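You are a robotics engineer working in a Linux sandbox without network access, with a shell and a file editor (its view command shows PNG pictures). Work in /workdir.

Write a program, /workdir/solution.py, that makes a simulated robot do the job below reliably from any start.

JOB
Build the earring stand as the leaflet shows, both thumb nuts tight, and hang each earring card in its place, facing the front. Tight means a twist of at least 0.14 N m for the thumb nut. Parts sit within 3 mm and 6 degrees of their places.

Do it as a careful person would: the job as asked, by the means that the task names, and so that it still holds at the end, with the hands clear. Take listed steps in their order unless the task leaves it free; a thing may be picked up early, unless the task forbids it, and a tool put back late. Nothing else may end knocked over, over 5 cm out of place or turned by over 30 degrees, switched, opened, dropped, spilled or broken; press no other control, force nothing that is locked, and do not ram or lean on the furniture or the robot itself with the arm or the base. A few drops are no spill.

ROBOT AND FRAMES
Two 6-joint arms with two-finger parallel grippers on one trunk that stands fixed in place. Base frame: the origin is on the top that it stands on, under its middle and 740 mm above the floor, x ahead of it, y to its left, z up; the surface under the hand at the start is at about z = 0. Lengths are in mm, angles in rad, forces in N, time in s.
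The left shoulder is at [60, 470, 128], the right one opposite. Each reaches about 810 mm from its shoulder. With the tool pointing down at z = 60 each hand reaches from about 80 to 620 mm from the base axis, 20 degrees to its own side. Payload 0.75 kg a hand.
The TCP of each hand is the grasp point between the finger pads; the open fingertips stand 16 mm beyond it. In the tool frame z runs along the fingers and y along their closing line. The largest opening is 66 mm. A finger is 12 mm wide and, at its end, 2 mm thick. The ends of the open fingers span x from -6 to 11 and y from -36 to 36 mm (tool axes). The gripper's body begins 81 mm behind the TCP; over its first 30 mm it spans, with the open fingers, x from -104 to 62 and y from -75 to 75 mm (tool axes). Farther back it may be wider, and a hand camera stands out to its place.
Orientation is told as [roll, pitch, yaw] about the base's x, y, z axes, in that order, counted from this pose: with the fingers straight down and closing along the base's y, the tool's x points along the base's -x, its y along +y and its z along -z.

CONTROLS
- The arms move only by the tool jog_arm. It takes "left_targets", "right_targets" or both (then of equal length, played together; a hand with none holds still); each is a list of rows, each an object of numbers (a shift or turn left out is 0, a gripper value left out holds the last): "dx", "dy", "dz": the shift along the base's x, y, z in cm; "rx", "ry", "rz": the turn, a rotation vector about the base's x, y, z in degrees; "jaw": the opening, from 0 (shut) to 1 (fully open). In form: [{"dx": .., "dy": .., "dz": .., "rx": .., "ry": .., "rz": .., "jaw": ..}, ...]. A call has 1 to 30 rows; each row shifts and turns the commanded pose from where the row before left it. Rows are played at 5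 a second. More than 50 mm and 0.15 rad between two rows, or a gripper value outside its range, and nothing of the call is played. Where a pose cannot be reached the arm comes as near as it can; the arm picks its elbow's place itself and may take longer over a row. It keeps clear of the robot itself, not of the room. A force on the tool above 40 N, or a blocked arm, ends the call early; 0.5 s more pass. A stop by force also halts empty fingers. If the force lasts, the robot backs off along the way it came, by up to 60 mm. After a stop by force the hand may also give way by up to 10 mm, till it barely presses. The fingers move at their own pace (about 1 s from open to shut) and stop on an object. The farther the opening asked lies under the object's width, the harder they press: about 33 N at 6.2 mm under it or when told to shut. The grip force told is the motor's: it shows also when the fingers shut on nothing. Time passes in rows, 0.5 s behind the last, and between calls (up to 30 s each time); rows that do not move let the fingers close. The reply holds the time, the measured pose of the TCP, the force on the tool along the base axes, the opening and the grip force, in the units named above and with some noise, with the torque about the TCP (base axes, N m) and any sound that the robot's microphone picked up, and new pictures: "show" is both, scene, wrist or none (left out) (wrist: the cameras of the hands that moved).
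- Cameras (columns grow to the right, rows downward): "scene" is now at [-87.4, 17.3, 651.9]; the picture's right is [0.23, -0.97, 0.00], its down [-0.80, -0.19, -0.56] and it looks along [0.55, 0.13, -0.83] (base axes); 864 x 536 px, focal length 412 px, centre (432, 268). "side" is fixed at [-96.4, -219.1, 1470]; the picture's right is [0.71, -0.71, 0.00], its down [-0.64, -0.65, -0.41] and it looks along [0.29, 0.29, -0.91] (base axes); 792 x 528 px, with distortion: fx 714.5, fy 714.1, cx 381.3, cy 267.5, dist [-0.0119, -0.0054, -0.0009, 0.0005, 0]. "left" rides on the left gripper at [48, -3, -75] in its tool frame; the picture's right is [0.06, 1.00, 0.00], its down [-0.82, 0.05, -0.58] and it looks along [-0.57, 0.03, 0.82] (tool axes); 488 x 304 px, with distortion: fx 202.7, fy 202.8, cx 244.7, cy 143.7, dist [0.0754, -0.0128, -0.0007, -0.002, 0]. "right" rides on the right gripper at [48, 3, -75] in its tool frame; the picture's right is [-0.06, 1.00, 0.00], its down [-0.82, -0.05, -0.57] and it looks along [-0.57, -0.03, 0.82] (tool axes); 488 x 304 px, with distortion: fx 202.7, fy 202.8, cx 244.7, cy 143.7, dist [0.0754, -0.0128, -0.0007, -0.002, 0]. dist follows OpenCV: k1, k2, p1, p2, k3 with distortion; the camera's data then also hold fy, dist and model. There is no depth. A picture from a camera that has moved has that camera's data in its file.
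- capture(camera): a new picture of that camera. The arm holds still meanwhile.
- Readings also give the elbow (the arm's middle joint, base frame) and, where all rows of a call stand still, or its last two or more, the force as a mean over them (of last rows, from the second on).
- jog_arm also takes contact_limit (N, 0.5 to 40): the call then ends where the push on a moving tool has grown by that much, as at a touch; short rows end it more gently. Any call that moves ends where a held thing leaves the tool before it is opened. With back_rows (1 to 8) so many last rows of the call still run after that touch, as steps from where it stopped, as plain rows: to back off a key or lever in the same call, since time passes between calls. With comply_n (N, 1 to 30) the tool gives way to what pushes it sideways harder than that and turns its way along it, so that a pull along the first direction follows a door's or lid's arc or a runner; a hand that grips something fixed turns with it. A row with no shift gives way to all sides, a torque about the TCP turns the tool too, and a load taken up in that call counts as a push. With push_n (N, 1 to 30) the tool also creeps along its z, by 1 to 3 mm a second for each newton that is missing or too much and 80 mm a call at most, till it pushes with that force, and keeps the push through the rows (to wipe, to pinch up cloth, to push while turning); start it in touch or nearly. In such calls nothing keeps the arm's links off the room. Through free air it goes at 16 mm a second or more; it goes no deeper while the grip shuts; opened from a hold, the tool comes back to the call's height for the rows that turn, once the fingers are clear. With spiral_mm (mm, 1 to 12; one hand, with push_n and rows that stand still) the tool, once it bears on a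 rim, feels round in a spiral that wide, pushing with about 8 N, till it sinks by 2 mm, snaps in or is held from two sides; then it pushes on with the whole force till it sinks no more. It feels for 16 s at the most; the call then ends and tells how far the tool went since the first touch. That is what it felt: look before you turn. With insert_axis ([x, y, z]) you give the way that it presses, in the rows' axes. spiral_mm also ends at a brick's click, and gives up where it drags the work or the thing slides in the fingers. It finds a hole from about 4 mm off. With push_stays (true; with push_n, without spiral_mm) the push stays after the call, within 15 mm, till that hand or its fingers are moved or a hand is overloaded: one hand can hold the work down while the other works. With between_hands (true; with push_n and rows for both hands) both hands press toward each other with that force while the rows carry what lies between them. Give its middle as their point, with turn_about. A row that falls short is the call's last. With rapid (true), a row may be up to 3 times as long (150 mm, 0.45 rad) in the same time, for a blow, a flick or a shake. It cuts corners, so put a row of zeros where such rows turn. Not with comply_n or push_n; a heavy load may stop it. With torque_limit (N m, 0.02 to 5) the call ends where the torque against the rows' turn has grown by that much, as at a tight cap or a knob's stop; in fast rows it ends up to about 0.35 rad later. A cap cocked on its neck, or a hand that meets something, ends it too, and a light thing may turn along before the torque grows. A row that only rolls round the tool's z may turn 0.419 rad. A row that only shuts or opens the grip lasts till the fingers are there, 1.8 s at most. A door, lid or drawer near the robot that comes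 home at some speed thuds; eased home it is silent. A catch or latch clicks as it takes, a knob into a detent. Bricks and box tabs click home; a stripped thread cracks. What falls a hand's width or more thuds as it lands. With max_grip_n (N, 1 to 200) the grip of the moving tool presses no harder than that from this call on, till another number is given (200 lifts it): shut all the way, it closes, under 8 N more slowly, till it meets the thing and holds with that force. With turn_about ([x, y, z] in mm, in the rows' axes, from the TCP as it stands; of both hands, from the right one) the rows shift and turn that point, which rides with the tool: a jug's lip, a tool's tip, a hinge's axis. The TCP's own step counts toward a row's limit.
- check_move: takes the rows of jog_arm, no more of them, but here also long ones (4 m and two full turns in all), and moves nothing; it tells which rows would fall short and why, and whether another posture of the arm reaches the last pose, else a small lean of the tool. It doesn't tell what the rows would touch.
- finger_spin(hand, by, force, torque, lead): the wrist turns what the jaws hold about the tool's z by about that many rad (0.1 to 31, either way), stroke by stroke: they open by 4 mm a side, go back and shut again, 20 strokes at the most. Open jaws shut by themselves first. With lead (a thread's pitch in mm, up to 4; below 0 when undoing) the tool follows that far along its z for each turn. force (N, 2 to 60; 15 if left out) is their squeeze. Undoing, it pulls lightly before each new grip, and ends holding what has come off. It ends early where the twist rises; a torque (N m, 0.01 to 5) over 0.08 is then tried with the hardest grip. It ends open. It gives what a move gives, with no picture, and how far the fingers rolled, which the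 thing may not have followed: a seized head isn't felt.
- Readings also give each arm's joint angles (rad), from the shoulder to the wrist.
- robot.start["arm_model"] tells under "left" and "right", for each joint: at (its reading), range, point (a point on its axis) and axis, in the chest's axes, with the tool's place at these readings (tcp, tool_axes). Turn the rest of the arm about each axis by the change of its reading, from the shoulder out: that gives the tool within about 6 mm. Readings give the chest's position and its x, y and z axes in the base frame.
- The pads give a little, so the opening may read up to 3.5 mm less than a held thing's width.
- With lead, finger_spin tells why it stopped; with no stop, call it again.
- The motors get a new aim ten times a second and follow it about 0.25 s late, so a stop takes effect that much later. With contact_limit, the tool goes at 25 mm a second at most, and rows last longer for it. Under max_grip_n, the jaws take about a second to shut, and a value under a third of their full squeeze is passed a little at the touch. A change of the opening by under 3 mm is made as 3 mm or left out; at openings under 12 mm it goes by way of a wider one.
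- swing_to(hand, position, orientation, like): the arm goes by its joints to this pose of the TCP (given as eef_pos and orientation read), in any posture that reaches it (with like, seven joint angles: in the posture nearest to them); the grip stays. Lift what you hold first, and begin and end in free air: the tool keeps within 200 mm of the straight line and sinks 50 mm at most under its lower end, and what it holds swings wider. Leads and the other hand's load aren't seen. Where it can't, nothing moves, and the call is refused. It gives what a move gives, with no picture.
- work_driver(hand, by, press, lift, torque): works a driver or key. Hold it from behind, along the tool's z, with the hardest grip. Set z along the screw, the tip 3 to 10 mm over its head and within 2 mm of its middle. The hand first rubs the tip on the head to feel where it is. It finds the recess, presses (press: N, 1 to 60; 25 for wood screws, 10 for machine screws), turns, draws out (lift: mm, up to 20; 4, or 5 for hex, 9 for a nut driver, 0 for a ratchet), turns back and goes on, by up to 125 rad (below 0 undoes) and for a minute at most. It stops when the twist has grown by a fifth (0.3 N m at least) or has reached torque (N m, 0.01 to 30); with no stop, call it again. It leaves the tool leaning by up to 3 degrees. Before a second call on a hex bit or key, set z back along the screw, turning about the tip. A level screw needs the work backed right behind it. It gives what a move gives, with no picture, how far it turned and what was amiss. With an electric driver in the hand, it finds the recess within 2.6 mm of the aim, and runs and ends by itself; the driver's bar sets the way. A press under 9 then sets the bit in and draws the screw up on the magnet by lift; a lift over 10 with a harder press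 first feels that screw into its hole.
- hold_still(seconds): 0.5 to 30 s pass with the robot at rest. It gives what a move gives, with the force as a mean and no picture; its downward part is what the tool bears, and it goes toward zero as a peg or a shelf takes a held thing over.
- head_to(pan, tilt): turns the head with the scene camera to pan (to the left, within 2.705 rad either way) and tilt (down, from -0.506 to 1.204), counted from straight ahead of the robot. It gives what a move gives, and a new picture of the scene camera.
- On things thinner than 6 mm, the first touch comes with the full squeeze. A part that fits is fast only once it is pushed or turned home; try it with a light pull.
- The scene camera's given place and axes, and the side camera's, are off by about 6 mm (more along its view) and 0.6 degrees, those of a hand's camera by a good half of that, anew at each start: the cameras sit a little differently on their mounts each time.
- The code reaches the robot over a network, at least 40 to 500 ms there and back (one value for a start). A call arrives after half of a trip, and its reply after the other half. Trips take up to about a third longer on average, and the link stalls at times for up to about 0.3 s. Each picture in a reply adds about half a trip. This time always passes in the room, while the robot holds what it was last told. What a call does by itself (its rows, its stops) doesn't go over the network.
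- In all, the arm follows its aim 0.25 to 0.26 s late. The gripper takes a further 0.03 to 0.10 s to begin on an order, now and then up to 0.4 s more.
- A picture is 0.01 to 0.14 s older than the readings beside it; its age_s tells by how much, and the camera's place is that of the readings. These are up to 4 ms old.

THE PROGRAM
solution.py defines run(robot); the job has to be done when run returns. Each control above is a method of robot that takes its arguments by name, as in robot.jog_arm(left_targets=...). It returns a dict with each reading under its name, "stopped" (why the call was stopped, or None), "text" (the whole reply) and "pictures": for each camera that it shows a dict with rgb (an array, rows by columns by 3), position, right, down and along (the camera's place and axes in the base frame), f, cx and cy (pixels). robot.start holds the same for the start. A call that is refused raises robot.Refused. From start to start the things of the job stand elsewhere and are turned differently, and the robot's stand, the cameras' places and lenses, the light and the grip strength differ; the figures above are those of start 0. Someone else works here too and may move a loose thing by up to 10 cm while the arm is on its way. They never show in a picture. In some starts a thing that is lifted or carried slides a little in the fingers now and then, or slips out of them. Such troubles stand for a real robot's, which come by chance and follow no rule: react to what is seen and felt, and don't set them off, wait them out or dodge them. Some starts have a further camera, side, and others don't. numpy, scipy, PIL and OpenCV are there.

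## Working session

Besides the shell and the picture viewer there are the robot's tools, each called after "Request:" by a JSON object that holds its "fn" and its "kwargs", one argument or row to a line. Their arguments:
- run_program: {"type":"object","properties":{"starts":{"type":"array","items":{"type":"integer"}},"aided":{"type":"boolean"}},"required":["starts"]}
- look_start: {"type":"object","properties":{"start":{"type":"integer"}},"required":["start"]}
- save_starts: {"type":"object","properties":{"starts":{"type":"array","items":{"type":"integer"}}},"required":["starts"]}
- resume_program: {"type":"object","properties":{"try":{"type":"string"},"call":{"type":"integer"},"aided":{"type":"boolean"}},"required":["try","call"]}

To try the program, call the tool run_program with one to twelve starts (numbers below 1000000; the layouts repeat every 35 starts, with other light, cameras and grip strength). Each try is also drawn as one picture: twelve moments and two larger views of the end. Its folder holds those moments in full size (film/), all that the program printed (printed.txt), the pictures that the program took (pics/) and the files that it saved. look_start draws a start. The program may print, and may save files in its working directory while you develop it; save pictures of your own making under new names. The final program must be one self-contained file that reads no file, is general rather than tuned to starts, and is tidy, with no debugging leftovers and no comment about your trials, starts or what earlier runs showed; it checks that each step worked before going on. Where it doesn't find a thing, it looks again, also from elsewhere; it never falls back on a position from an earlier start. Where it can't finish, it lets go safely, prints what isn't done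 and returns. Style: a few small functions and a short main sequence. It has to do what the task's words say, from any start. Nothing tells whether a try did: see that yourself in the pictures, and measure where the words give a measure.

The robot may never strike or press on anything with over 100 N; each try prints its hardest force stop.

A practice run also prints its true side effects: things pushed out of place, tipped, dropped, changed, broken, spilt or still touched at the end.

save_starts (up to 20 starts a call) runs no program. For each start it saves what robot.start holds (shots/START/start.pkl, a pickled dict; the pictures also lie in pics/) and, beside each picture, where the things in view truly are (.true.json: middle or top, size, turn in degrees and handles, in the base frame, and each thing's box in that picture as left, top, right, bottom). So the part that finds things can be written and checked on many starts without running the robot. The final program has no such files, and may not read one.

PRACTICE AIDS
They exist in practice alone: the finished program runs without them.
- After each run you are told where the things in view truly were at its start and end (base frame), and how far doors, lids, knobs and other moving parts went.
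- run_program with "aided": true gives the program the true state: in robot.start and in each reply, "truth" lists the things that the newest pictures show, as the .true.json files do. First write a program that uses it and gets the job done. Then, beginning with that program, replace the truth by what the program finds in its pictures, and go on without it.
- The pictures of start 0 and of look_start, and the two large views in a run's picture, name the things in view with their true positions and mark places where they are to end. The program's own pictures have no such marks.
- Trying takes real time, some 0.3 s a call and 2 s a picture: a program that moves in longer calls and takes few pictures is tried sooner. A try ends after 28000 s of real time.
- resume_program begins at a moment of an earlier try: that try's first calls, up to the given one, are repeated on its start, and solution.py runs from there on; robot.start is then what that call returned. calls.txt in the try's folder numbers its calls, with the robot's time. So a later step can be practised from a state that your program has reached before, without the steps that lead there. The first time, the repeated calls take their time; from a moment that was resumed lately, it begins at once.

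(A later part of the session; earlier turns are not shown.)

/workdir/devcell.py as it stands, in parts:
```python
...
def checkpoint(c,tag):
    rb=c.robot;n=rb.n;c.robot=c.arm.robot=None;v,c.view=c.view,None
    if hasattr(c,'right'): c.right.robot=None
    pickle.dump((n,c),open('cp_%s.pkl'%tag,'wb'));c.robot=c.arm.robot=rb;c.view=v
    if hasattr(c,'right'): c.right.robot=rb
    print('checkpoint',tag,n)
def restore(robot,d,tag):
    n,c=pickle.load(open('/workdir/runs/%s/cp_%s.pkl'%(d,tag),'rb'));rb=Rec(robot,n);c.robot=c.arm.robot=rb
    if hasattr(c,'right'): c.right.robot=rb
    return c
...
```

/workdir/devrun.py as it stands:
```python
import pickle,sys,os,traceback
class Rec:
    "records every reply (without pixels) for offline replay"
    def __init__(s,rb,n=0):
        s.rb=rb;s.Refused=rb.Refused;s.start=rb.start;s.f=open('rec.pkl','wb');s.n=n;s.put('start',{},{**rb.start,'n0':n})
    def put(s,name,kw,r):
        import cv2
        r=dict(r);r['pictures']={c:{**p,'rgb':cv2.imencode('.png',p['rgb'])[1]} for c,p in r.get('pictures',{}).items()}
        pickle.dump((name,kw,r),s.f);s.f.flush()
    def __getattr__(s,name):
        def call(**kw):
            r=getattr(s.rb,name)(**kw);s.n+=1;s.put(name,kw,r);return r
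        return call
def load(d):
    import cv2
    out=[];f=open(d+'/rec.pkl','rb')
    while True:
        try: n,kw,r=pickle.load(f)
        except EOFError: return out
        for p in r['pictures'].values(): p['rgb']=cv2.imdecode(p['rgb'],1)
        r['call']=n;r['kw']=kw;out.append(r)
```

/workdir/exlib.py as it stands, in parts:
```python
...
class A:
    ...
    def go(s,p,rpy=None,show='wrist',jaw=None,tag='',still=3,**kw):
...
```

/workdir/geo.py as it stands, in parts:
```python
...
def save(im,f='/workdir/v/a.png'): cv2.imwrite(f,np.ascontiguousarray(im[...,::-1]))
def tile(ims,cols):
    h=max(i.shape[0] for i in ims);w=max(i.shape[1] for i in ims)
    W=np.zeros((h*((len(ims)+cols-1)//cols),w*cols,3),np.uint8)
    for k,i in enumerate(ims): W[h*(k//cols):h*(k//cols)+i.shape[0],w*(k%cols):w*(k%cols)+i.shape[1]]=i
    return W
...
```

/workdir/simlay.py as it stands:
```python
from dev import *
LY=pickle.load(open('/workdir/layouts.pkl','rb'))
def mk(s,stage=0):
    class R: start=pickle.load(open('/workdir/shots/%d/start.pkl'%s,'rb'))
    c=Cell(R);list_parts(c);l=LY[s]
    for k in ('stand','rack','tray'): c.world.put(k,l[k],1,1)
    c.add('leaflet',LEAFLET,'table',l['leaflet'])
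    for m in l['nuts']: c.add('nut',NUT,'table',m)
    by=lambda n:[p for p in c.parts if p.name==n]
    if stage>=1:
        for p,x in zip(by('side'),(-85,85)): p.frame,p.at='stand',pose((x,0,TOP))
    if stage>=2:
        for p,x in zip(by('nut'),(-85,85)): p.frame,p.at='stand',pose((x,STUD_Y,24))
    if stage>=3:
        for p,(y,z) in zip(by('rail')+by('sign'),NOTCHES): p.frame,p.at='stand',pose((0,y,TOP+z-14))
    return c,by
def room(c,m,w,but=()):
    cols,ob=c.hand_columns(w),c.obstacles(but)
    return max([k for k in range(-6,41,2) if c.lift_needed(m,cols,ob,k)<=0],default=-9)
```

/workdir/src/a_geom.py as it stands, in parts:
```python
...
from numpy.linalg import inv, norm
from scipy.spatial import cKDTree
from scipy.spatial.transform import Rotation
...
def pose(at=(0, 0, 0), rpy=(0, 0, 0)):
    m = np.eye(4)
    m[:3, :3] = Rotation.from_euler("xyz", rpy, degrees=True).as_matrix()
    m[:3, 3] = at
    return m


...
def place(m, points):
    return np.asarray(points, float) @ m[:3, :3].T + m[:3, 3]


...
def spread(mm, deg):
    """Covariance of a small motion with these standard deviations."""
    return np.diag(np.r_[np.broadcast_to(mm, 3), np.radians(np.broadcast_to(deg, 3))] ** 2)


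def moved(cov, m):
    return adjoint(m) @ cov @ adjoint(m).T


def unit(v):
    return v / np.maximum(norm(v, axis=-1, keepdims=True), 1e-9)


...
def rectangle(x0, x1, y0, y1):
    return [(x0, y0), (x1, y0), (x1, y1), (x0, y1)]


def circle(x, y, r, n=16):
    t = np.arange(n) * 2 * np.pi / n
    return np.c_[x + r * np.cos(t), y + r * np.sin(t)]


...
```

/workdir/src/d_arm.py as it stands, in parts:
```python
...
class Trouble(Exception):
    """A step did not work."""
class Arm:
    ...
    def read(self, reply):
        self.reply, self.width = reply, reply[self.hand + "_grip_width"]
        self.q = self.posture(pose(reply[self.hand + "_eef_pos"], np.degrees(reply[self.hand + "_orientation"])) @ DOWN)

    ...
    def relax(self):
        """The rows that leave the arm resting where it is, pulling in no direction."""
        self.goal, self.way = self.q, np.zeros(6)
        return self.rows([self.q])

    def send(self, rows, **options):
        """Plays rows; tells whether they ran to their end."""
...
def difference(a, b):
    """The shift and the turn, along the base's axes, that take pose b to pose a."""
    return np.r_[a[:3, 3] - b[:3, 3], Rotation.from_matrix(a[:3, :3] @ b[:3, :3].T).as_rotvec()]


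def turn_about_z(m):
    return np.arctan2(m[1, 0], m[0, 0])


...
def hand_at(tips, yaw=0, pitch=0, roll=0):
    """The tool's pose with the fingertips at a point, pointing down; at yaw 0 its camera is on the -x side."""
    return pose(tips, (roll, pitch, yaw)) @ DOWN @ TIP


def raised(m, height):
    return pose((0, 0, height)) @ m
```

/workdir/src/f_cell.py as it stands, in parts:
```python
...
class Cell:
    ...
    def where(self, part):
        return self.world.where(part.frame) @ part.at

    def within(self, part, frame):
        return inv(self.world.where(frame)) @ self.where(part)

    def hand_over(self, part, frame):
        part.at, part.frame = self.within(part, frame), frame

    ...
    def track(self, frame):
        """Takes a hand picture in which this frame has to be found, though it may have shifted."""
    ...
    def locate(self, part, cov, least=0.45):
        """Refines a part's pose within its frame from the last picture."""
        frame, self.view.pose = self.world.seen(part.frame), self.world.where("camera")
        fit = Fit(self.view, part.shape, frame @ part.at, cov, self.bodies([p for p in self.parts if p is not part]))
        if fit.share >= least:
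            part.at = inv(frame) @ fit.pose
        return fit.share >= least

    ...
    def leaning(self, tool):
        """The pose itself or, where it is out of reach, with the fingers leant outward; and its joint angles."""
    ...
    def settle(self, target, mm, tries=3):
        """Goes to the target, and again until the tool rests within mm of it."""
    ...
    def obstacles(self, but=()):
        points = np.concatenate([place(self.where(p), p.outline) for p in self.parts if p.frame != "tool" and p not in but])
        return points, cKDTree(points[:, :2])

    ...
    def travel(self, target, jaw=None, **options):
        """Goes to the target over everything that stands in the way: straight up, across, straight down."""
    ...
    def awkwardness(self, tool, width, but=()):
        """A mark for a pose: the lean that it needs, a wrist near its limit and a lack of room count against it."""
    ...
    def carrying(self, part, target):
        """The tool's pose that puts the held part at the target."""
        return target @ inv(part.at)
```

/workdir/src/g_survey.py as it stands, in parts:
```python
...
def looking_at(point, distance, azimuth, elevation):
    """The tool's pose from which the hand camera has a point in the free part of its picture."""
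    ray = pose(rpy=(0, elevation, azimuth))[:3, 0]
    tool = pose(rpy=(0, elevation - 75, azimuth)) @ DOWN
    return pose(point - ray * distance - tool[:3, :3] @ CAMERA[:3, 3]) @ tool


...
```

View /workdir/v/a.png

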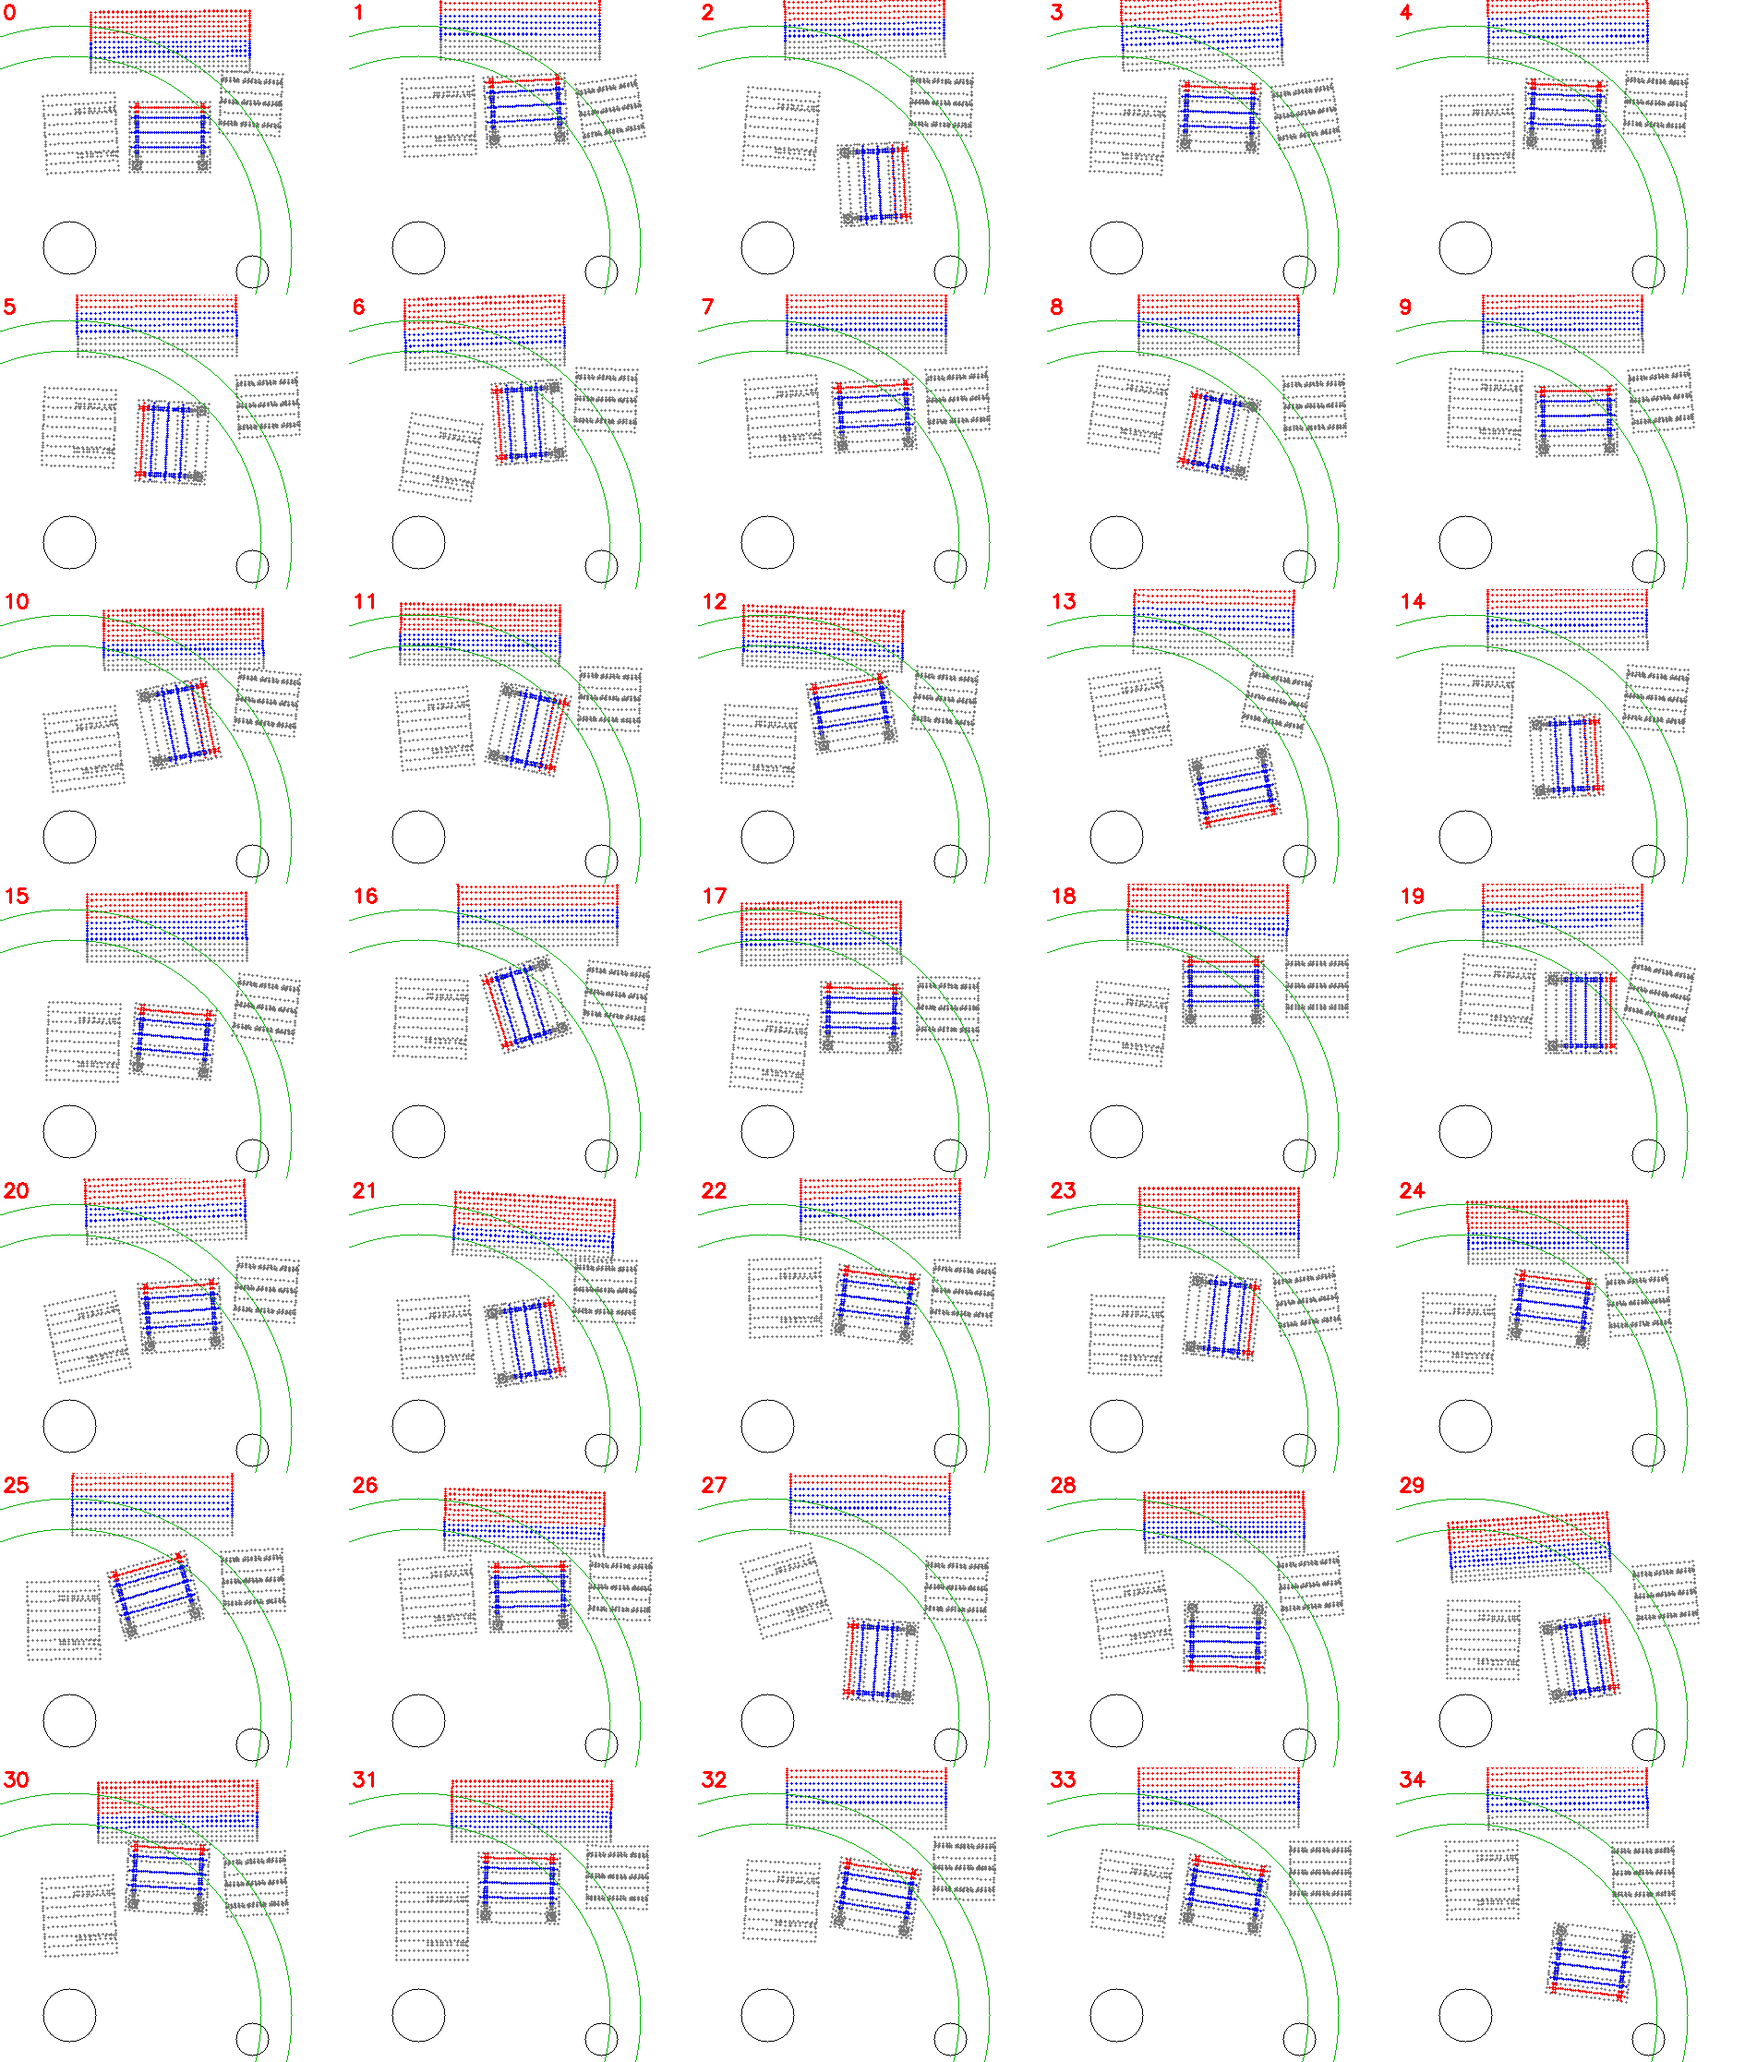

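View /workdir/start0/pics/000_side.png

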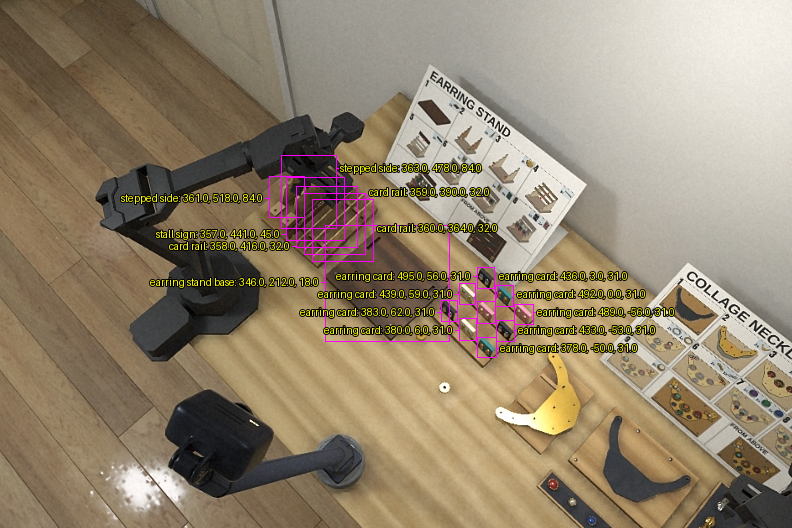

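```bash
cd /workdir && cat > src/j_bars.py <<'E'
HALF_TURN = pose(rpy=(0, 0, 180))


def inspect(cell, point, distance=170):
    """Looks at a point of the stand from the front or from the back, whichever is easier."""
    views = [cell.world.where("stand") @ looking_at(np.array(point), distance, azimuth + aside, elevation)
             for azimuth in (90, -90) for aside, elevation in ((0, 45), (20, 45), (-20, 45), (0, 55), (0, 65))]
    cell.travel(min(zip(views, [0, 1, 1, 2, 4] * 2), key=lambda view: cell.awkwardness(view[0], 66) + view[1])[0], jaw=66)
    cell.track("stand")


def bar_grip(cell, bar, seat):
    """The easiest way to take a bar and to seat it: its pose, the grip and its place, each either way round."""
    top, ways = bar.outline[:, 2].max(), []
    work = [part for part in cell.parts if part.frame != "table"]
    for pitch in (0, -6, 6, -12, 12):
        grip = hand_at((55, 0, top - 8), 180, pitch)
        taking = [(cell.awkwardness(cell.where(bar) @ m @ grip, 0, work), m) for m in (np.eye(4), HALF_TURN)]
        seating = [(cell.awkwardness(cell.world.where("stand") @ raised(seat @ m @ grip, 20), 0, work), m)
                   for m in (np.eye(4), HALF_TURN)]
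        (a, turn), (b, way) = (min(marks, key=lambda mark: mark[0]) for marks in (taking, seating))
        ways.append((a + b + abs(pitch) / 4, bar.at @ turn, grip, seat @ way))
    return min(ways, key=lambda way: way[0])[1:]


def take_bar(cell, bar, grip):
    aside = pose((1.5, 0, 0))
    cell.travel(raised(cell.where(bar) @ grip, 22), jaw=14)
    cell.track("rack")
    cell.locate(bar, spread((1.5, 0.4, 0.3), (2, 0.1, 0.2)))
    target = cell.world.where("rack") @ aside @ bar.at @ grip
    cell.settle(raised(target, 12), 1.5)
    cell.settle(target, 2)
    cell.arm.grip(0)
    cell.hand_over(bar, "tool")
    cell.go(raised(cell.world.where(), 20))


def bar_in_hand(bar):
    return moved(spread((1.5, 0.7, 1), (1, 1.2, 0.6)), inv(bar.at) @ inv(TIP))


def end_heights(cell, bar, seat):
    return place(inv(seat) @ cell.within(bar, "stand"), [(SIDE_X, 0, 0), (-SIDE_X, 0, 0)])[:, 2]


def seat_bar(cell, bar, seat):
    """Works the end under the camera into its notch, and lets the other end down beside or into its own."""
    def at(height, shift=0):
        tilt = pose((SIDE_X, shift, height), (0, 3.2, 0))
        return cell.carrying(bar, cell.world.where("stand") @ seat @ tilt @ pose((-SIDE_X, 0, 0)))

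    def see():
        cell.track("stand")
        cell.locate(bar, bar_in_hand(bar))

    cell.travel(at(24))
    for _ in range(6):
        see()
        cell.settle(at(15), 1.2)
        cell.go(at(9), *[at(8 - k, shift) for k, shift in enumerate((0, 1.5, -1.5, 2, -2, 0))], at(0),
                speed=2, pressing=True)
        see()
        if end_heights(cell, bar, seat)[0] < 4:
            break
        cell.go(at(24))
    else:
        raise Trouble(f"the {bar.name} does not go into its notch")
    cell.arm.grip(14)
    bar.frame, bar.at = "stand", seat


def nudge_bar(cell, bar, seat, grip):
    """Sweeps the bar's far end over its notch with open fingers, until it has dropped in."""
    def at(x, y=0):
        return cell.world.where("stand") @ seat @ pose((x - 55, y, 0)) @ grip

    for sweep in (8, 9, 10):
        cell.go(at(0), at(-50))
        cell.go(at(-50, sweep), at(-50, -sweep), at(-50), speed=3, pressing=True)
        cell.go(raised(at(-50), 25))
        inspect(cell, place(seat, (0, 0, 10)))
        seen = cell.locate(bar, spread((0.5, 0.3, 3), (1.5, 1.5, 0.1)))
        highest, bar.at = end_heights(cell, bar, seat).max(), seat
        print(seen, end_heights(cell, bar, seat), highest)
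        if seen and highest < 2.5:
            return
        cell.travel(raised(at(0), 20), jaw=14)
        cell.track("stand")
        cell.settle(raised(at(0), 15), 1.5)
    raise Trouble(f"the {bar.name} does not sit in both notches")


E
cat > src/k_tray.py <<'E'
GRID = np.stack(np.meshgrid(np.arange(90, 500, 10), np.arange(-50, 290, 10), indexing="ij"), -1)
CARD_REACH = 565


def tray_room(cell, low, high):
    """For each place of the tray on the grid: the free room round a square of half-width low at the table,
    widening to high at the height of the hand's body."""
    points = cell.obstacles([part for part in cell.parts if part.frame == "tray"])[0]
    points = np.r_[points, np.insert(circle(0, 0, 55, 32), 2, 200, 1)]  # the head's mast
    turn = cell.world.where("tray")[:2, :2]
    gaps = abs((points[:, :2] - GRID[:, :, None]) @ turn).max(-1) - np.interp(points[:, 2], (60, 115), (low, high))
    return gaps.min(-1)


def card_trouble(cell):
    """A mark for each place of the tray: cards out of reach and no room for the hand count against it."""
    corners = place(cell.world.where("tray"), circle(0, 0, 79, 8)[1::2] @ np.eye(2, 3))[:, :2]
    corners -= cell.world.where("tray")[:2, 3] + cell.arm.shoulder[:2]
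    farthest = norm(GRID[:, :, None] + corners, axis=-1).max(-1)
    return np.maximum(farthest - CARD_REACH, 0) + 2 * np.maximum(20 - tray_room(cell, 80, 130), 0)


def tray_way(cell, marks):
    """The way, round everything else, to the place that is best by its mark and the length of the way."""
    toll = 0.1 + (np.maximum(25 - tray_room(cell, 80, 105), 0) / 10) ** 3
    start = np.unravel_index(norm(GRID - cell.world.where("tray")[:2, 3], axis=-1).argmin(), toll.shape)
    nodes = GRID.reshape(-1, 2)
    steps = cKDTree(nodes).sparse_distance_matrix(cKDTree(nodes), 23, output_type="coo_matrix")
    steps.data *= (toll.flat[steps.row] + toll.flat[steps.col]) / 20
    costs, before = dijkstra(steps, indices=np.ravel_multi_index(start, toll.shape), return_predecessors=True)
    way = [np.argmin(costs + marks.ravel())]
    while before[way[-1]] >= 0:
        way.append(before[way[-1]])
    return nodes[way[::-1]]


def slide_tray(cell, mark):
    """Slides the tray under the open fingertips, which press on it either side of the middle row."""
    on_tray = [part for part in cell.parts if part.frame == "tray"]
    for _ in range(4):
        way = tray_way(cell, mark())
        way = np.insert(way - way[0], 2, 0, 1)
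        if norm(way[-1]) < 22:
            return
        grips = [(cell.world.where("tray") @ hand_at((x, 0, 18), yaw, pitch), abs(x) / 15 + abs(pitch) / 4)
                 for x in (0, -25, -50) for yaw in (0, 180) for pitch in (0, -8, 8, -16, 16)]
        grip = min(grips, key=lambda g: g[1] + sum(cell.awkwardness(pose(way[k]) @ g[0], 56, on_tray) for k in (0, -1)))[0]
        grip = inv(cell.world.where("tray")) @ grip
        cell.travel(raised(cell.world.where("tray") @ grip, 45), jaw=56)
        cell.track("tray")
        tray = cell.world.where("tray")
        cell.settle(raised(tray @ grip, 8), 2)
        way = np.r_[way, [way[-1] + 18 * unit(way[-1] - way[-2])]]
        cell.go(raised(tray @ grip, -4), pressing=True)
        start = cell.world.where()
        cell.go(*[raised(pose(shift) @ tray @ grip, -4) for shift in way], speed=12, pressing=True)
        cell.arm.send(cell.arm.relax())
        cell.world.put("tray", cell.world.where() @ inv(start) @ tray, 8, 3)
        cell.go(raised(cell.world.where(), 45))
        cell.track("tray")
    raise Trouble("the tray does not slide")


E
sed -i 's/^from scipy.spatial import cKDTree/from scipy.sparse.csgraph import dijkstra\nfrom scipy.spatial import cKDTree/' src/a_geom.py
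cat > t12.py <<'E'
from simlay import *
ims=[]
for s in range(35):
    c,by=mk(s,3);S=0.36
    im=np.full((int(600*S),int(620*S),3),255,np.uint8)
    px=lambda p:(int((450-p[1])*S),int((560-p[0])*S))
    t0=time.time();mk_=card_trouble(c);way=tray_way(c,mk_);t0=time.time()-t0
    k=lambda p:tuple(((p-GRID[0,0])//10))
    room_=tray_room(c,80,80);T=c.world.where('tray')
    on=[p for p in c.parts if p.frame=='tray'];w3=np.insert(way-way[0],2,0,1)
    grips = [(T @ hand_at((x, 0, 18), yaw, pitch), abs(x) / 15 + abs(pitch) / 4,(x,yaw,pitch)) for x in (0, -25, -50) for yaw in (0, 180) for pitch in (0, -8, 8, -16, 16)]
    g=min(grips, key=lambda g: g[1] + sum(c.awkwardness(pose(w3[k]) @ g[0], 56, on) for k in (0, -1)))
    print(s,way[0],way[-1],'mark %.0f room %.0f/%.0f'%(mk_[k(way[-1])],room_[k(way[0])],min(room_[k(p)] for p in way)),g[2],'lean %.0f'%np.degrees(norm(difference(c.leaning(g[0])[0],g[0])[3:])),'hand',min(room(c,pose(w)@g[0],56,on) for w in w3))
    for p in c.parts:
        for q in place(c.where(p),p.outline):
            z=q[2];cv2.circle(im,px(q),0,(255,0,0) if z>140 else (0,0,255) if z>60 else (120,120,120),-1)
    cv2.polylines(im,[np.array([px(p) for p in way])],False,(0,160,0),1)
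    cv2.polylines(im,[np.array([px(p) for p in place(pose(w3[-1])@T,[(-78,-80,0),(78,-80,0),(78,80,0),(-78,80,0)])])],True,(0,160,0),1)
    cv2.circle(im,px((0,0)),int(45*S),(0,0,0),1)
    cv2.putText(im,str(s),(3,20),0,.7,(255,0,0),2);ims.append(im)
save(tile(ims,7));print(t0)
E
python t12.py
```

```text
0 [430   0] [200   0] mark 10 room 2/2 (0, 0, -8) lean 0 hand 26
1 [410 -20] [220   0] mark 0 room 20/20 (-25, 0, 0) lean 0 hand 28
2 [430  20] [460 190] mark 39 room 20/7 (0, 0, 0) lean 0 hand 40
3 [410 -20] [210   0] mark 0 room 27/22 (-25, 0, 0) lean 0 hand 24
4 [430 -20] [230  10] mark 0 room 26/26 (-25, 0, -8) lean 0 hand 22
5 [410 -40] [230  10] mark 0 room 57/21 (0, 180, 8) lean 0 hand 40
6 [430 -10] [210 -10] mark 10 room 21/21 (-25, 0, 0) lean 0 hand 40
7 [430 -20] [200 100] mark 0 room 34/22 (0, 0, -8) lean 0 hand 36
8 [410 -40] [230  10] mark 0 room 57/24 (0, 180, 8) lean 0 hand 40
9 [430 -30] [170 210] mark 0 room 29/22 (0, 0, -16) lean 0 hand 26
10 [410 -40] [200 -50] mark 57 room -2/-2 (-25, 180, 0) lean 0 hand -9
11 [420 -20] [210 -40] mark 38 room 18/18 (0, 0, -8) lean 0 hand 20
12 [410  10] [250  20] mark 0 room 37/37 (0, 0, 0) lean 0 hand 40
13 [410  60] [410 130] mark 1 room 24/20 (0, 0, 0) lean 0 hand 40
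14 [420 -20] [200 -30] mark 34 room 35/35 (-25, 0, 0) lean 0 hand 40
15 [380 -40] [200 -30] mark 33 room 30/30 (-25, 0, 0) lean 0 hand 34
16 [410 -40] [210   0] mark 8 room 27/17 (0, 180, 8) lean 0 hand 40
17 [380  10] [210  10] mark 0 room 35/35 (0, 0, 0) lean 0 hand 40
18 [440 -50] [230  10] mark 0 room 6/6 (0, 0, -16) lean 0 hand 40
19 [420 -30] [200 -50] mark 52 room 16/16 (0, 0, -8) lean 0 hand 32
20 [410 -40] [200 -20] mark 25 room 31/18 (-25, 0, -8) lean 0 hand 16
21 [410 -10] [200 -50] mark 52 room -7/-7 (-25, 0, 0) lean 0 hand 34
22 [410 -30] [210   0] mark 4 room 30/22 (-25, 0, 0) lean 0 hand 20
23 [380 -20] [210 -40] mark 40 room 31/31 (0, 0, 0) lean 0 hand 40
24 [380  20] [220  10] mark 0 room 23/23 (0, 0, 0) lean 0 hand 40
25 [420   0] [250  20] mark 0 room 42/20 (0, 180, 0) lean 0 hand 40
26 [400 -50] [180 200] mark 0 room 8/8 (-25, 0, -8) lean 0 hand 22
27 [400 -20] [200 -10] mark 16 room 19/17 (0, 180, 0) lean 0 hand 40
28 [410 -30] [200 -50] mark 60 room 8/8 (-25, 0, 0) lean 0 hand 40
29 [390 -50] [200 -50] mark 77 room 59/48 (-25, 0, 0) lean 0 hand 34
30 [400 -10] [230  10] mark 0 room 31/24 (0, 0, 0) lean 0 hand 40
31 [420 -40] [230  10] mark 0 room 7/7 (-50, 0, 0) lean 0 hand 28
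32 [440 -40] [200   0] mark 10 room 21/19 (0, 0, -16) lean 0 hand 26
33 [430 -50] [210   0] mark 9 room 35/17 (-25, 0, -16) lean 0 hand 16
34 [430  10] [400 130] mark 0 room 36/21 (0, 0, 0) lean 0 hand 40
0.3274846076965332
```

View /workdir/v/a.png

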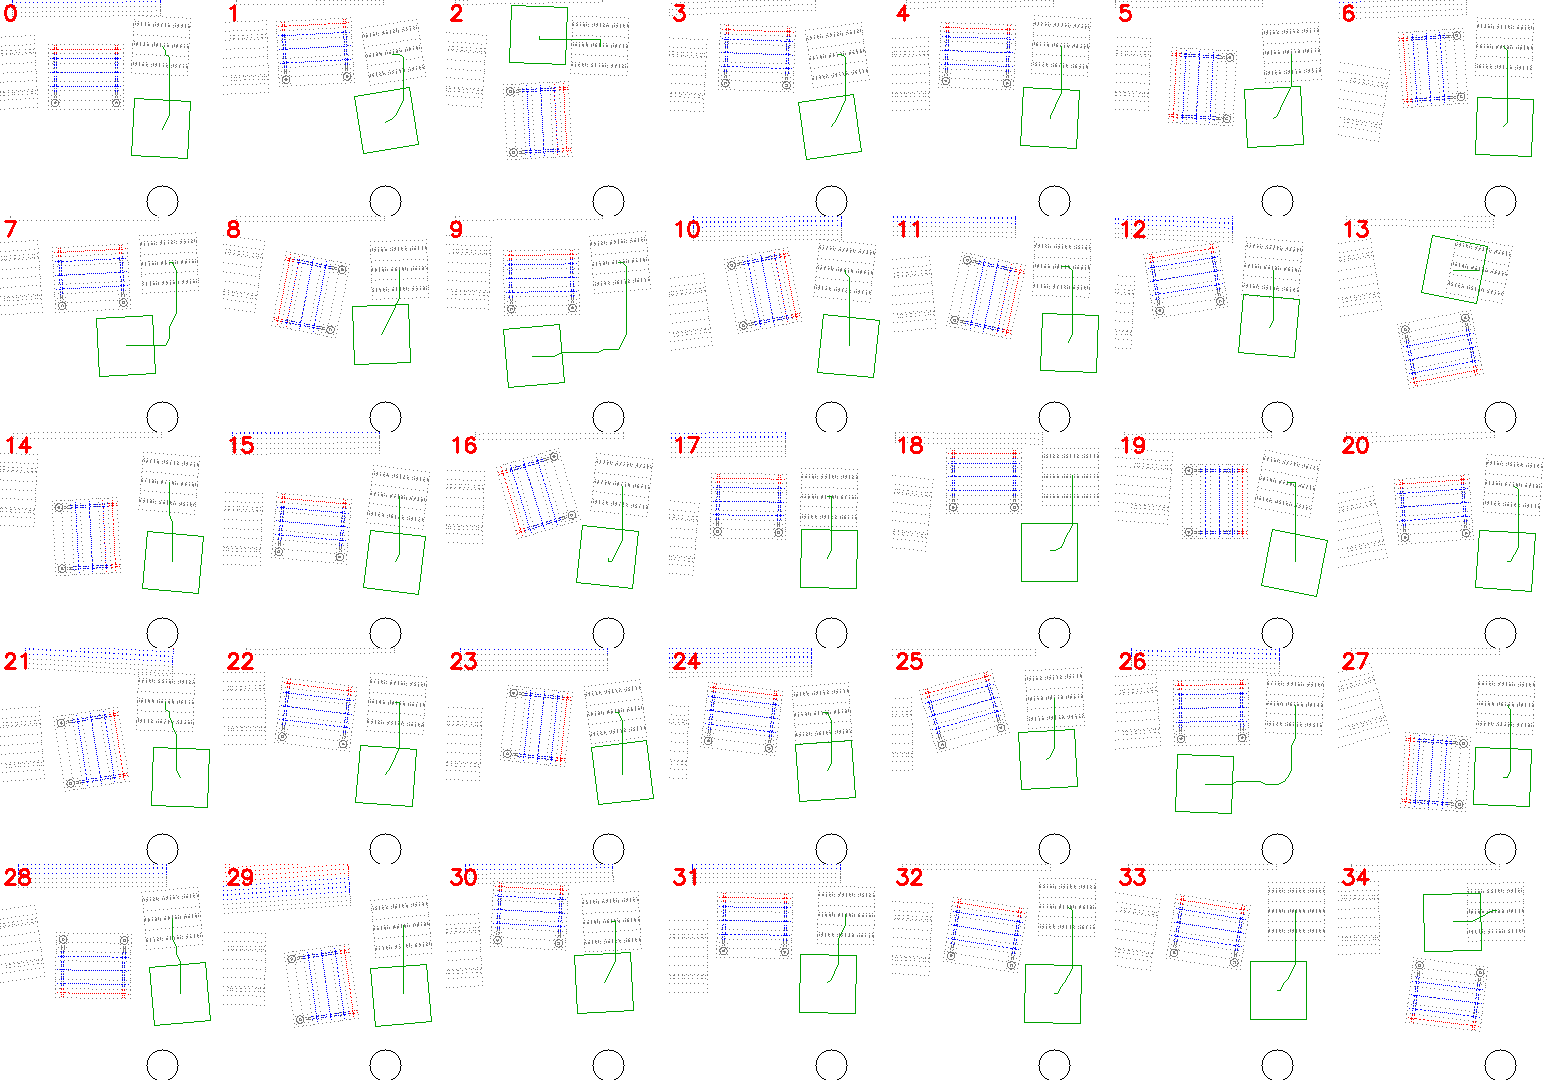

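```bash
cd /workdir && cat > src/l_cards.py <<'E'
CARD_ROWS = [("pink", "black", "pink"), ("teal", "cream", "teal"), ("black", "cream", "black")]  # from the lowest rail up


def card_seat(column, row):
    y, z = NOTCHES[row]
    return pose((52 * (column - 1), y, TOP + z + 6))


def card_grip(cell, card, seat):
    """The easiest way to hold a card by its hook, both in the tray and at its place."""
    cards, stand = [part for part in cell.parts if part.name in CARDS], cell.world.where("stand")
    work = cards + [part for part in cell.parts if part.frame == "stand"]
    ways = []
    for yaw in (0, 180):
        for pitch in (0, -5, 5, -10, 10, -15, 15):
            grip = hand_at((0, 0, -2.4), yaw, pitch)
            mark = (cell.awkwardness(raised(cell.where(card) @ grip, 10), 26, cards)
                    + cell.awkwardness(raised(stand @ seat @ grip, 15), 14, work))
            ways.append((mark + abs(pitch) / 4, grip))
    return min(ways, key=lambda way: way[0])[1]


def take_card(cell, card, grip):
    cell.travel(raised(cell.where(card) @ grip, 22), jaw=26)
    cell.track("tray")
    cell.locate(card, moved(spread((3, 0.3, 0.4), (4, 0.3, 0.3)), pose((0, -3, -44))))
    target = pose(cell.where(card)[:3, 3], (0, 0, np.degrees(turn_about_z(cell.where(card))))) @ grip
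    cell.settle(raised(target, 9), 1.5)
    cell.settle(target, 1.2)
    cell.arm.grip(0)
    if not 6 < cell.arm.width < 9:
        raise Trouble(f"the {card.name} card is not in the fingers")
    card.frame, card.at = "tool", inv(grip)
    cell.go(raised(cell.world.where(), 18), speed=6)


def hang_card(cell, card, seat):
    """Brings the card's back up to the rail, then lowers its hook over it; under the sign, the hand leans forward."""
    lean = 6 if seat[1, 3] > 40 else 0

    def at(height, back):
        return cell.carrying(card, cell.world.where("stand") @ seat @ pose((0, back - lean / 5, height), (lean, 0, 0)))

    cell.travel(at(22, -8))
    for _ in range(4):
        cell.track("stand")
        cell.locate(card, moved(spread((1.5, 0.3, 1), (2, 2, 0.5)), np.eye(4)))
        cell.settle(at(15, -3), 1.2)
        cell.go(at(13, 0.5), at(1, 0.3), speed=4, pressing=True)
        print(d6(inv(seat) @ cell.within(card, "stand")).round(1))
        if cell.within(card, "stand")[2, 3] < seat[2, 3] + 4:
            break
        cell.go(at(15, 0), at(22, -8))
    else:
        raise Trouble(f"the {card.name} card does not go onto its rail")
    cell.arm.grip(13)
    card.frame, card.at = "stand", seat
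    cell.go(cell.world.where() @ pose((0, 0, -22)))
    cell.track("stand")
    cell.locate(card, spread((2.5, 0.7, 1), (2, 0.5, 0.5)))


E
python - <<'E'
import re
s=open('/workdir/src/k_tray.py').read()
s=s.replace("""    points = np.r_[points, np.insert(circle(0, 0, 55, 32), 2, 200, 1)]  # the head's mast
""","""    points = np.r_[points, MAST]
""").replace("CARD_REACH = 565","MAST = np.r_[np.insert(circle(0, 0, 55), 2, 20, 1), np.insert(circle(0, 0, 28), 2, 300, 1)]\nCARD_REACH = 570")
s=s.replace("2 * np.maximum(20 - tray_room(cell, 80, 130), 0)","1.5 * np.maximum(15 - tray_room(cell, 80, 130), 0)")
open('/workdir/src/k_tray.py','w').write(s)
E
cat > t13.py <<'E'
from simlay import *
for s in (map(int,sys.argv[1:]) if sys.argv[1:] else range(35)):
    c,by=mk(s,3)
    mk_=card_trouble(c);way=tray_way(c,mk_);k=lambda p:tuple(((p-GRID[0,0])//10))
    c.world.put('tray',pose((*(way[-1]-way[0]),0))@c.world.where('tray'),1,1);out=[]
    for row in (2,1,0):
        for col,colour in enumerate(CARD_ROWS[row]):
            card=[p for p in by(colour) if p.frame=='tray'][0];seat=card_seat(col,row);g=card_grip(c,card,seat)
            cards=[p for p in c.parts if p.name in CARDS];a=c.where(card)@g;b=raised(c.world.where('stand')@seat@g,15)
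            le=lambda m:np.degrees(norm(difference(c.leaning(m)[0],m)[3:]))
            out.append((np.degrees(np.arccos(-g[2,2])),le(a),le(raised(a,22)),room(c,a,26,cards),le(b),abs(np.degrees(c.leaning(b)[1][5])),abs(np.degrees(c.leaning(a)[1][5]))))
            card.frame,card.at='stand',seat
    o=np.array(out);print(s,way[-1],'mark %.0f'%mk_[k(way[-1])],'pitch %.0f lean %.0f/%.0f room %d seatlean %.0f j6 %.0f %.0f'%(*o.max(0)[:3],o[:,3].min(),*o.max(0)[4:]))
E
time python t13.py
```

```text
0 [200   0] mark 0 pitch 0 lean 0/0 room 40 seatlean 0 j6 58 30
1 [230   0] mark 0 pitch 0 lean 0/0 room 40 seatlean 0 j6 58 21
2 [170 -40] mark 25 pitch 5 lean 0/0 room 16 seatlean 0 j6 127 24
3 [210 -10] mark 0 pitch 0 lean 0/0 room 40 seatlean 0 j6 63 19
4 [240  10] mark 0 pitch 0 lean 0/0 room 40 seatlean 0 j6 64 35
5 [250  10] mark 0 pitch 0 lean 0/0 room 40 seatlean 0 j6 50 30
6 [190 -10] mark 0 pitch 0 lean 0/0 room 40 seatlean 0 j6 54 27
7 [200 -10] mark 0 pitch 0 lean 0/0 room 40 seatlean 0 j6 56 23
8 [240  10] mark 0 pitch 0 lean 0/0 room 40 seatlean 0 j6 39 29
9 [180 -20] mark 0 pitch 0 lean 0/0 room 40 seatlean 0 j6 56 18
10 [170 -50] mark 33 pitch 5 lean 0/3 room 28 seatlean 0 j6 133 157
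11 [170 -20] mark 9 pitch 5 lean 0/0 room 18 seatlean 0 j6 153 23
12 [260  20] mark 0 pitch 0 lean 0/0 room 40 seatlean 0 j6 57 40
13 [410 130] mark 0 pitch 0 lean 0/0 room 40 seatlean 0 j6 19 131
14 [170 -20] mark 12 pitch 10 lean 0/0 room 20 seatlean 0 j6 135 27
15 [170 -20] mark 8 pitch 0 lean 0/0 room 40 seatlean 0 j6 57 29
16 [200   0] mark 0 pitch 0 lean 0/0 room 40 seatlean 0 j6 64 33
17 [220   0] mark 0 pitch 0 lean 0/0 room 40 seatlean 0 j6 62 29
18 [220   0] mark 0 pitch 0 lean 0/0 room 40 seatlean 0 j6 61 28
19 [170 -40] mark 27 pitch 5 lean 0/3 room 18 seatlean 0 j6 143 32
20 [180 -20] mark 6 pitch 0 lean 0/0 room 40 seatlean 0 j6 51 28
21 [170 -40] mark 32 pitch 5 lean 0/3 room 18 seatlean 0 j6 128 22
22 [210   0] mark 0 pitch 0 lean 0/0 room 40 seatlean 0 j6 65 31
23 [180 -30] mark 15 pitch 5 lean 0/0 room 16 seatlean 0 j6 149 16
24 [230  10] mark 0 pitch 0 lean 0/0 room 40 seatlean 0 j6 70 26
25 [260  20] mark 0 pitch 0 lean 0/0 room 40 seatlean 0 j6 50 31
26 [180 -10] mark 0 pitch 0 lean 0/0 room 40 seatlean 0 j6 56 26
27 [190 -10] mark 0 pitch 0 lean 0/0 room 40 seatlean 0 j6 67 27
28 [170 -50] mark 38 pitch 5 lean 0/3 room 12 seatlean 0 j6 152 15
29 [170 -50] mark 50 pitch 15 lean 0/3 room 14 seatlean 0 j6 120 14
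30 [250  10] mark 0 pitch 0 lean 0/0 room 40 seatlean 0 j6 66 29
31 [240  10] mark 0 pitch 0 lean 0/0 room 40 seatlean 0 j6 62 32
32 [190 -10] mark 0 pitch 0 lean 0/0 room 40 seatlean 0 j6 65 26
33 [190 -10] mark 0 pitch 0 lean 0/0 room 40 seatlean 0 j6 66 25
34 [400 120] mark 0 pitch 0 lean 0/0 room 40 seatlean 0 j6 38 145
real	0m40.400s
user	0m38.915s
sys	0m1.317s
```

```bash
cd /workdir && cat > src/k_tray.py <<'E'
GRID = np.stack(np.meshgrid(np.arange(90, 520, 10), np.arange(-50, 290, 10), indexing="ij"), -1).reshape(-1, 2)
MAST = np.r_[np.insert(circle(0, 0, 55), 2, 20, 1), np.insert(circle(0, 0, 28), 2, 300, 1)]
CARD_REACH = 570


def tray_room(cell, hand):
    """For each place on the grid: the free room round the tray, and round a square of half-width hand above it."""
    points = np.r_[cell.obstacles([part for part in cell.parts if part.frame == "tray"])[0], MAST]
    gaps = abs((points[:, :2] - GRID[:, None]) @ cell.world.where("tray")[:2, :2]).max(-1)
    return (gaps - np.interp(points[:, 2], (60, 115), (80, hand))).min(-1)


def card_marks(cell):
    """A mark for each place on the grid: cards out of reach and a lack of room for the hand count against it."""
    corners = np.array(rectangle(-56, 56, -56, 56)) @ cell.world.where("tray")[:2, :2].T
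    farthest = norm(GRID[:, None] + corners - cell.arm.shoulder[:2], axis=-1).max(-1)
    return np.maximum(farthest - CARD_REACH, 0) + 1.5 * np.maximum(15 - tray_room(cell, 130), 0)


def tray_way(cell, marks):
    """The shifts that take the tray round everything else to a place with a clearly better mark, if there is one."""
    toll = 0.1 + (np.maximum(25 - tray_room(cell, 95), 0) / 12) ** 3
    steps = cKDTree(GRID).sparse_distance_matrix(cKDTree(GRID), 23, output_type="coo_matrix")
    steps.data *= (toll[steps.row] + toll[steps.col]) / 2
    here = cell.world.where("tray")[:2, 3]
    start = norm(GRID - here, axis=1).argmin()
    costs, before = dijkstra(steps, indices=start, return_predecessors=True)
    way = [np.argmin(costs + marks)]
    if marks[way[0]] + costs[way[0]] > marks[start] - 8:
        return []
    while before[way[0]] != start:
        way.insert(0, before[way[0]])
    return [pose((*shift, 0)) for shift in GRID[way] - here]


def tray_grip(cell, way):
    """The easiest way to press on the tray with open fingers, one on either side of the middle row."""
    tray, on_tray = cell.world.where("tray"), [part for part in cell.parts if part.frame == "tray"]
    grips = [(hand_at((x, 0, 18), yaw, pitch), abs(x) / 15 + abs(pitch) / 4)
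             for x in (0, -25, -50) for yaw in (0, 180) for pitch in (0, -8, 8, -16, 16)]
    places = [tray] + [shift @ tray for shift in way[::-4]]
    return min(grips, key=lambda g: g[1] + max(cell.awkwardness(m @ g[0], 56, on_tray) for m in places))[0]


def slide_tray(cell, marks):
    """Slides the tray under the fingertips until no other place has a clearly better mark."""
    for _ in range(5):
        way = tray_way(cell, marks())
        if not way:
            return
        grip = tray_grip(cell, way)
        cell.travel(raised(cell.world.where("tray") @ grip, 45), jaw=56)
        cell.track("tray")
        tray, way = cell.world.where("tray"), tray_way(cell, marks()) or way
        cell.settle(raised(tray @ grip, 8), 2)
        cell.go(raised(tray @ grip, -4), pressing=True)
        start, heading = cell.world.where(), way[-1][:3, 3] - ([np.eye(4)] * 3 + way)[-4][:3, 3]
        way.append(pose(20 * unit(heading)) @ way[-1])
        cell.go(*[raised(shift @ tray @ grip, -4) for shift in way], speed=12, pressing=True)
        cell.arm.send(cell.arm.relax())
        cell.world.put("tray", pose(cell.world.where()[:3, 3] - start[:3, 3]) @ tray, 6, 3)
        cell.go(raised(cell.world.where(), 45))
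        cell.track("tray")
    raise Trouble("the tray does not slide")


E
cat > t13.py <<'E'
from simlay import *
for s in (map(int,sys.argv[1:]) if sys.argv[1:] else range(35)):
    c,by=mk(s,3);home=c.world.where('tray');on=[p for p in c.parts if p.frame=='tray'];out=[]
    for mk_ in (lambda:card_marks(c),lambda:(norm(GRID-home[:2,3],axis=1)/9)**3):
        way=tray_way(c,mk_());g=tray_grip(c,way);T=c.world.where('tray');r=tray_room(c,80)
        out+=['lean %.0f'%max(np.degrees(norm(difference(c.leaning(w@T@g)[0],w@T@g)[3:])) for w in way+[np.eye(4)]),'hand',min(room(c,w@T@g,56,on) for w in way+[np.eye(4)]),'gap %.0f'%min(r[norm(GRID-(w@T)[:2,3],axis=1).argmin()] for w in way)]
        c.world.put('tray',way[-1]@T,1,1);out+=[c.world.where('tray')[:2,3].round(),len(tray_way(c,mk_())),'|']
    print(s,*out,'%.0f'%norm((c.world.where('tray')-home)[:2,3]))
E
time python t13.py
cat > solution.py <<'E'
import sys; sys.path.insert(0,'/workdir')
from devcell import *
dev.print=log;dev.d6=d6
def run(robot):
    c=restore(robot,'021_start0','nuts');W=c.world;arm=c.arm
    by=lambda n:[p for p in c.parts if p.name==n]
    try:
        for bar,(y,z) in zip(by('rail')+by('sign'),NOTCHES):
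            bar.at,grip,seat=bar_grip(c,bar,pose((0,y,TOP+z-14)))
            take_bar(c,bar,grip);seat_bar(c,bar,seat);nudge_bar(c,bar,seat,grip)
        checkpoint(c,'bars')
        home=W.where('tray')
        slide_tray(c,lambda:card_marks(c))
        checkpoint(c,'tray')
        for row in (2,1,0):
            for col,colour in enumerate(CARD_ROWS[row]):
                card=[p for p in by(colour) if p.frame=='tray'][0];seat=card_seat(col,row);g=card_grip(c,card,seat)
                take_card(c,card,g);hang_card(c,card,seat)
        checkpoint(c,'cards')
        slide_tray(c,lambda:(norm(GRID-home[:2,3],axis=1)/9)**3)
        inspect(c,(0,14,100),200)
    except Trouble as e: print(e)
E
```

```text
0 lean 0 hand 26 gap 12 [200.   0.] 0 | lean 0 hand 26 gap 12 [420.   0.] 0 | 13
1 lean 0 hand 28 gap 22 [230.   0.] 0 | lean 0 hand 36 gap 22 [410. -30.] 0 | 8
2 lean 3 hand 40 gap 27 [170. -40.] 0 | lean 3 hand 40 gap 27 [440.  20.] 0 | 8
3 lean 0 hand 24 gap 30 [210. -10.] 0 | lean 0 hand 28 gap 26 [400. -20.] 0 | 7
4 lean 0 hand 22 gap 26 [240.  10.] 0 | lean 0 hand 38 gap 25 [430. -20.] 0 | 2
5 lean 0 hand 40 gap 21 [250.  10.] 0 | lean 0 hand 40 gap 27 [410. -40.] 0 | 5
6 lean 0 hand 40 gap 22 [190. -10.] 0 | lean 0 hand 40 gap 20 [420. -10.] 0 | 8
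7 lean 0 hand 36 gap 23 [200. -10.] 0 | lean 0 hand 36 gap 23 [430. -20.] 0 | 1
8 lean 0 hand 40 gap 22 [240.  10.] 0 | lean 0 hand 40 gap 25 [410. -40.] 0 | 1
9 lean 0 hand 26 gap 26 [180. -20.] 0 | lean 0 hand 16 gap 26 [430. -40.] 0 | 6Traceback (most recent call last):
  File "/workdir/t13.py", line 6, in <module>
    out+=['lean %.0f'%max(np.degrees(norm(difference(c.leaning(w@T@g)[0],w@T@g)[3:])) for w in way+[np.eye(4)]),'hand',min(room(c,w@T@g,56,on) for w in way+[np.eye(4)]),'gap %.0f'%min(r[norm(GRID-(w@T)[:2,3],axis=1).argmin()] for w in way)]
                                                                                                                                                                                    ~~~^^^^^^^^^^^^^^^^^^^^^^^^^^^^^^^^^^^^^^^^^^^^^^^^^^^^^^^^
ValueError: min() iterable argument is empty

real	0m26.742s
user	0m25.430s
sys	0m1.364s
```

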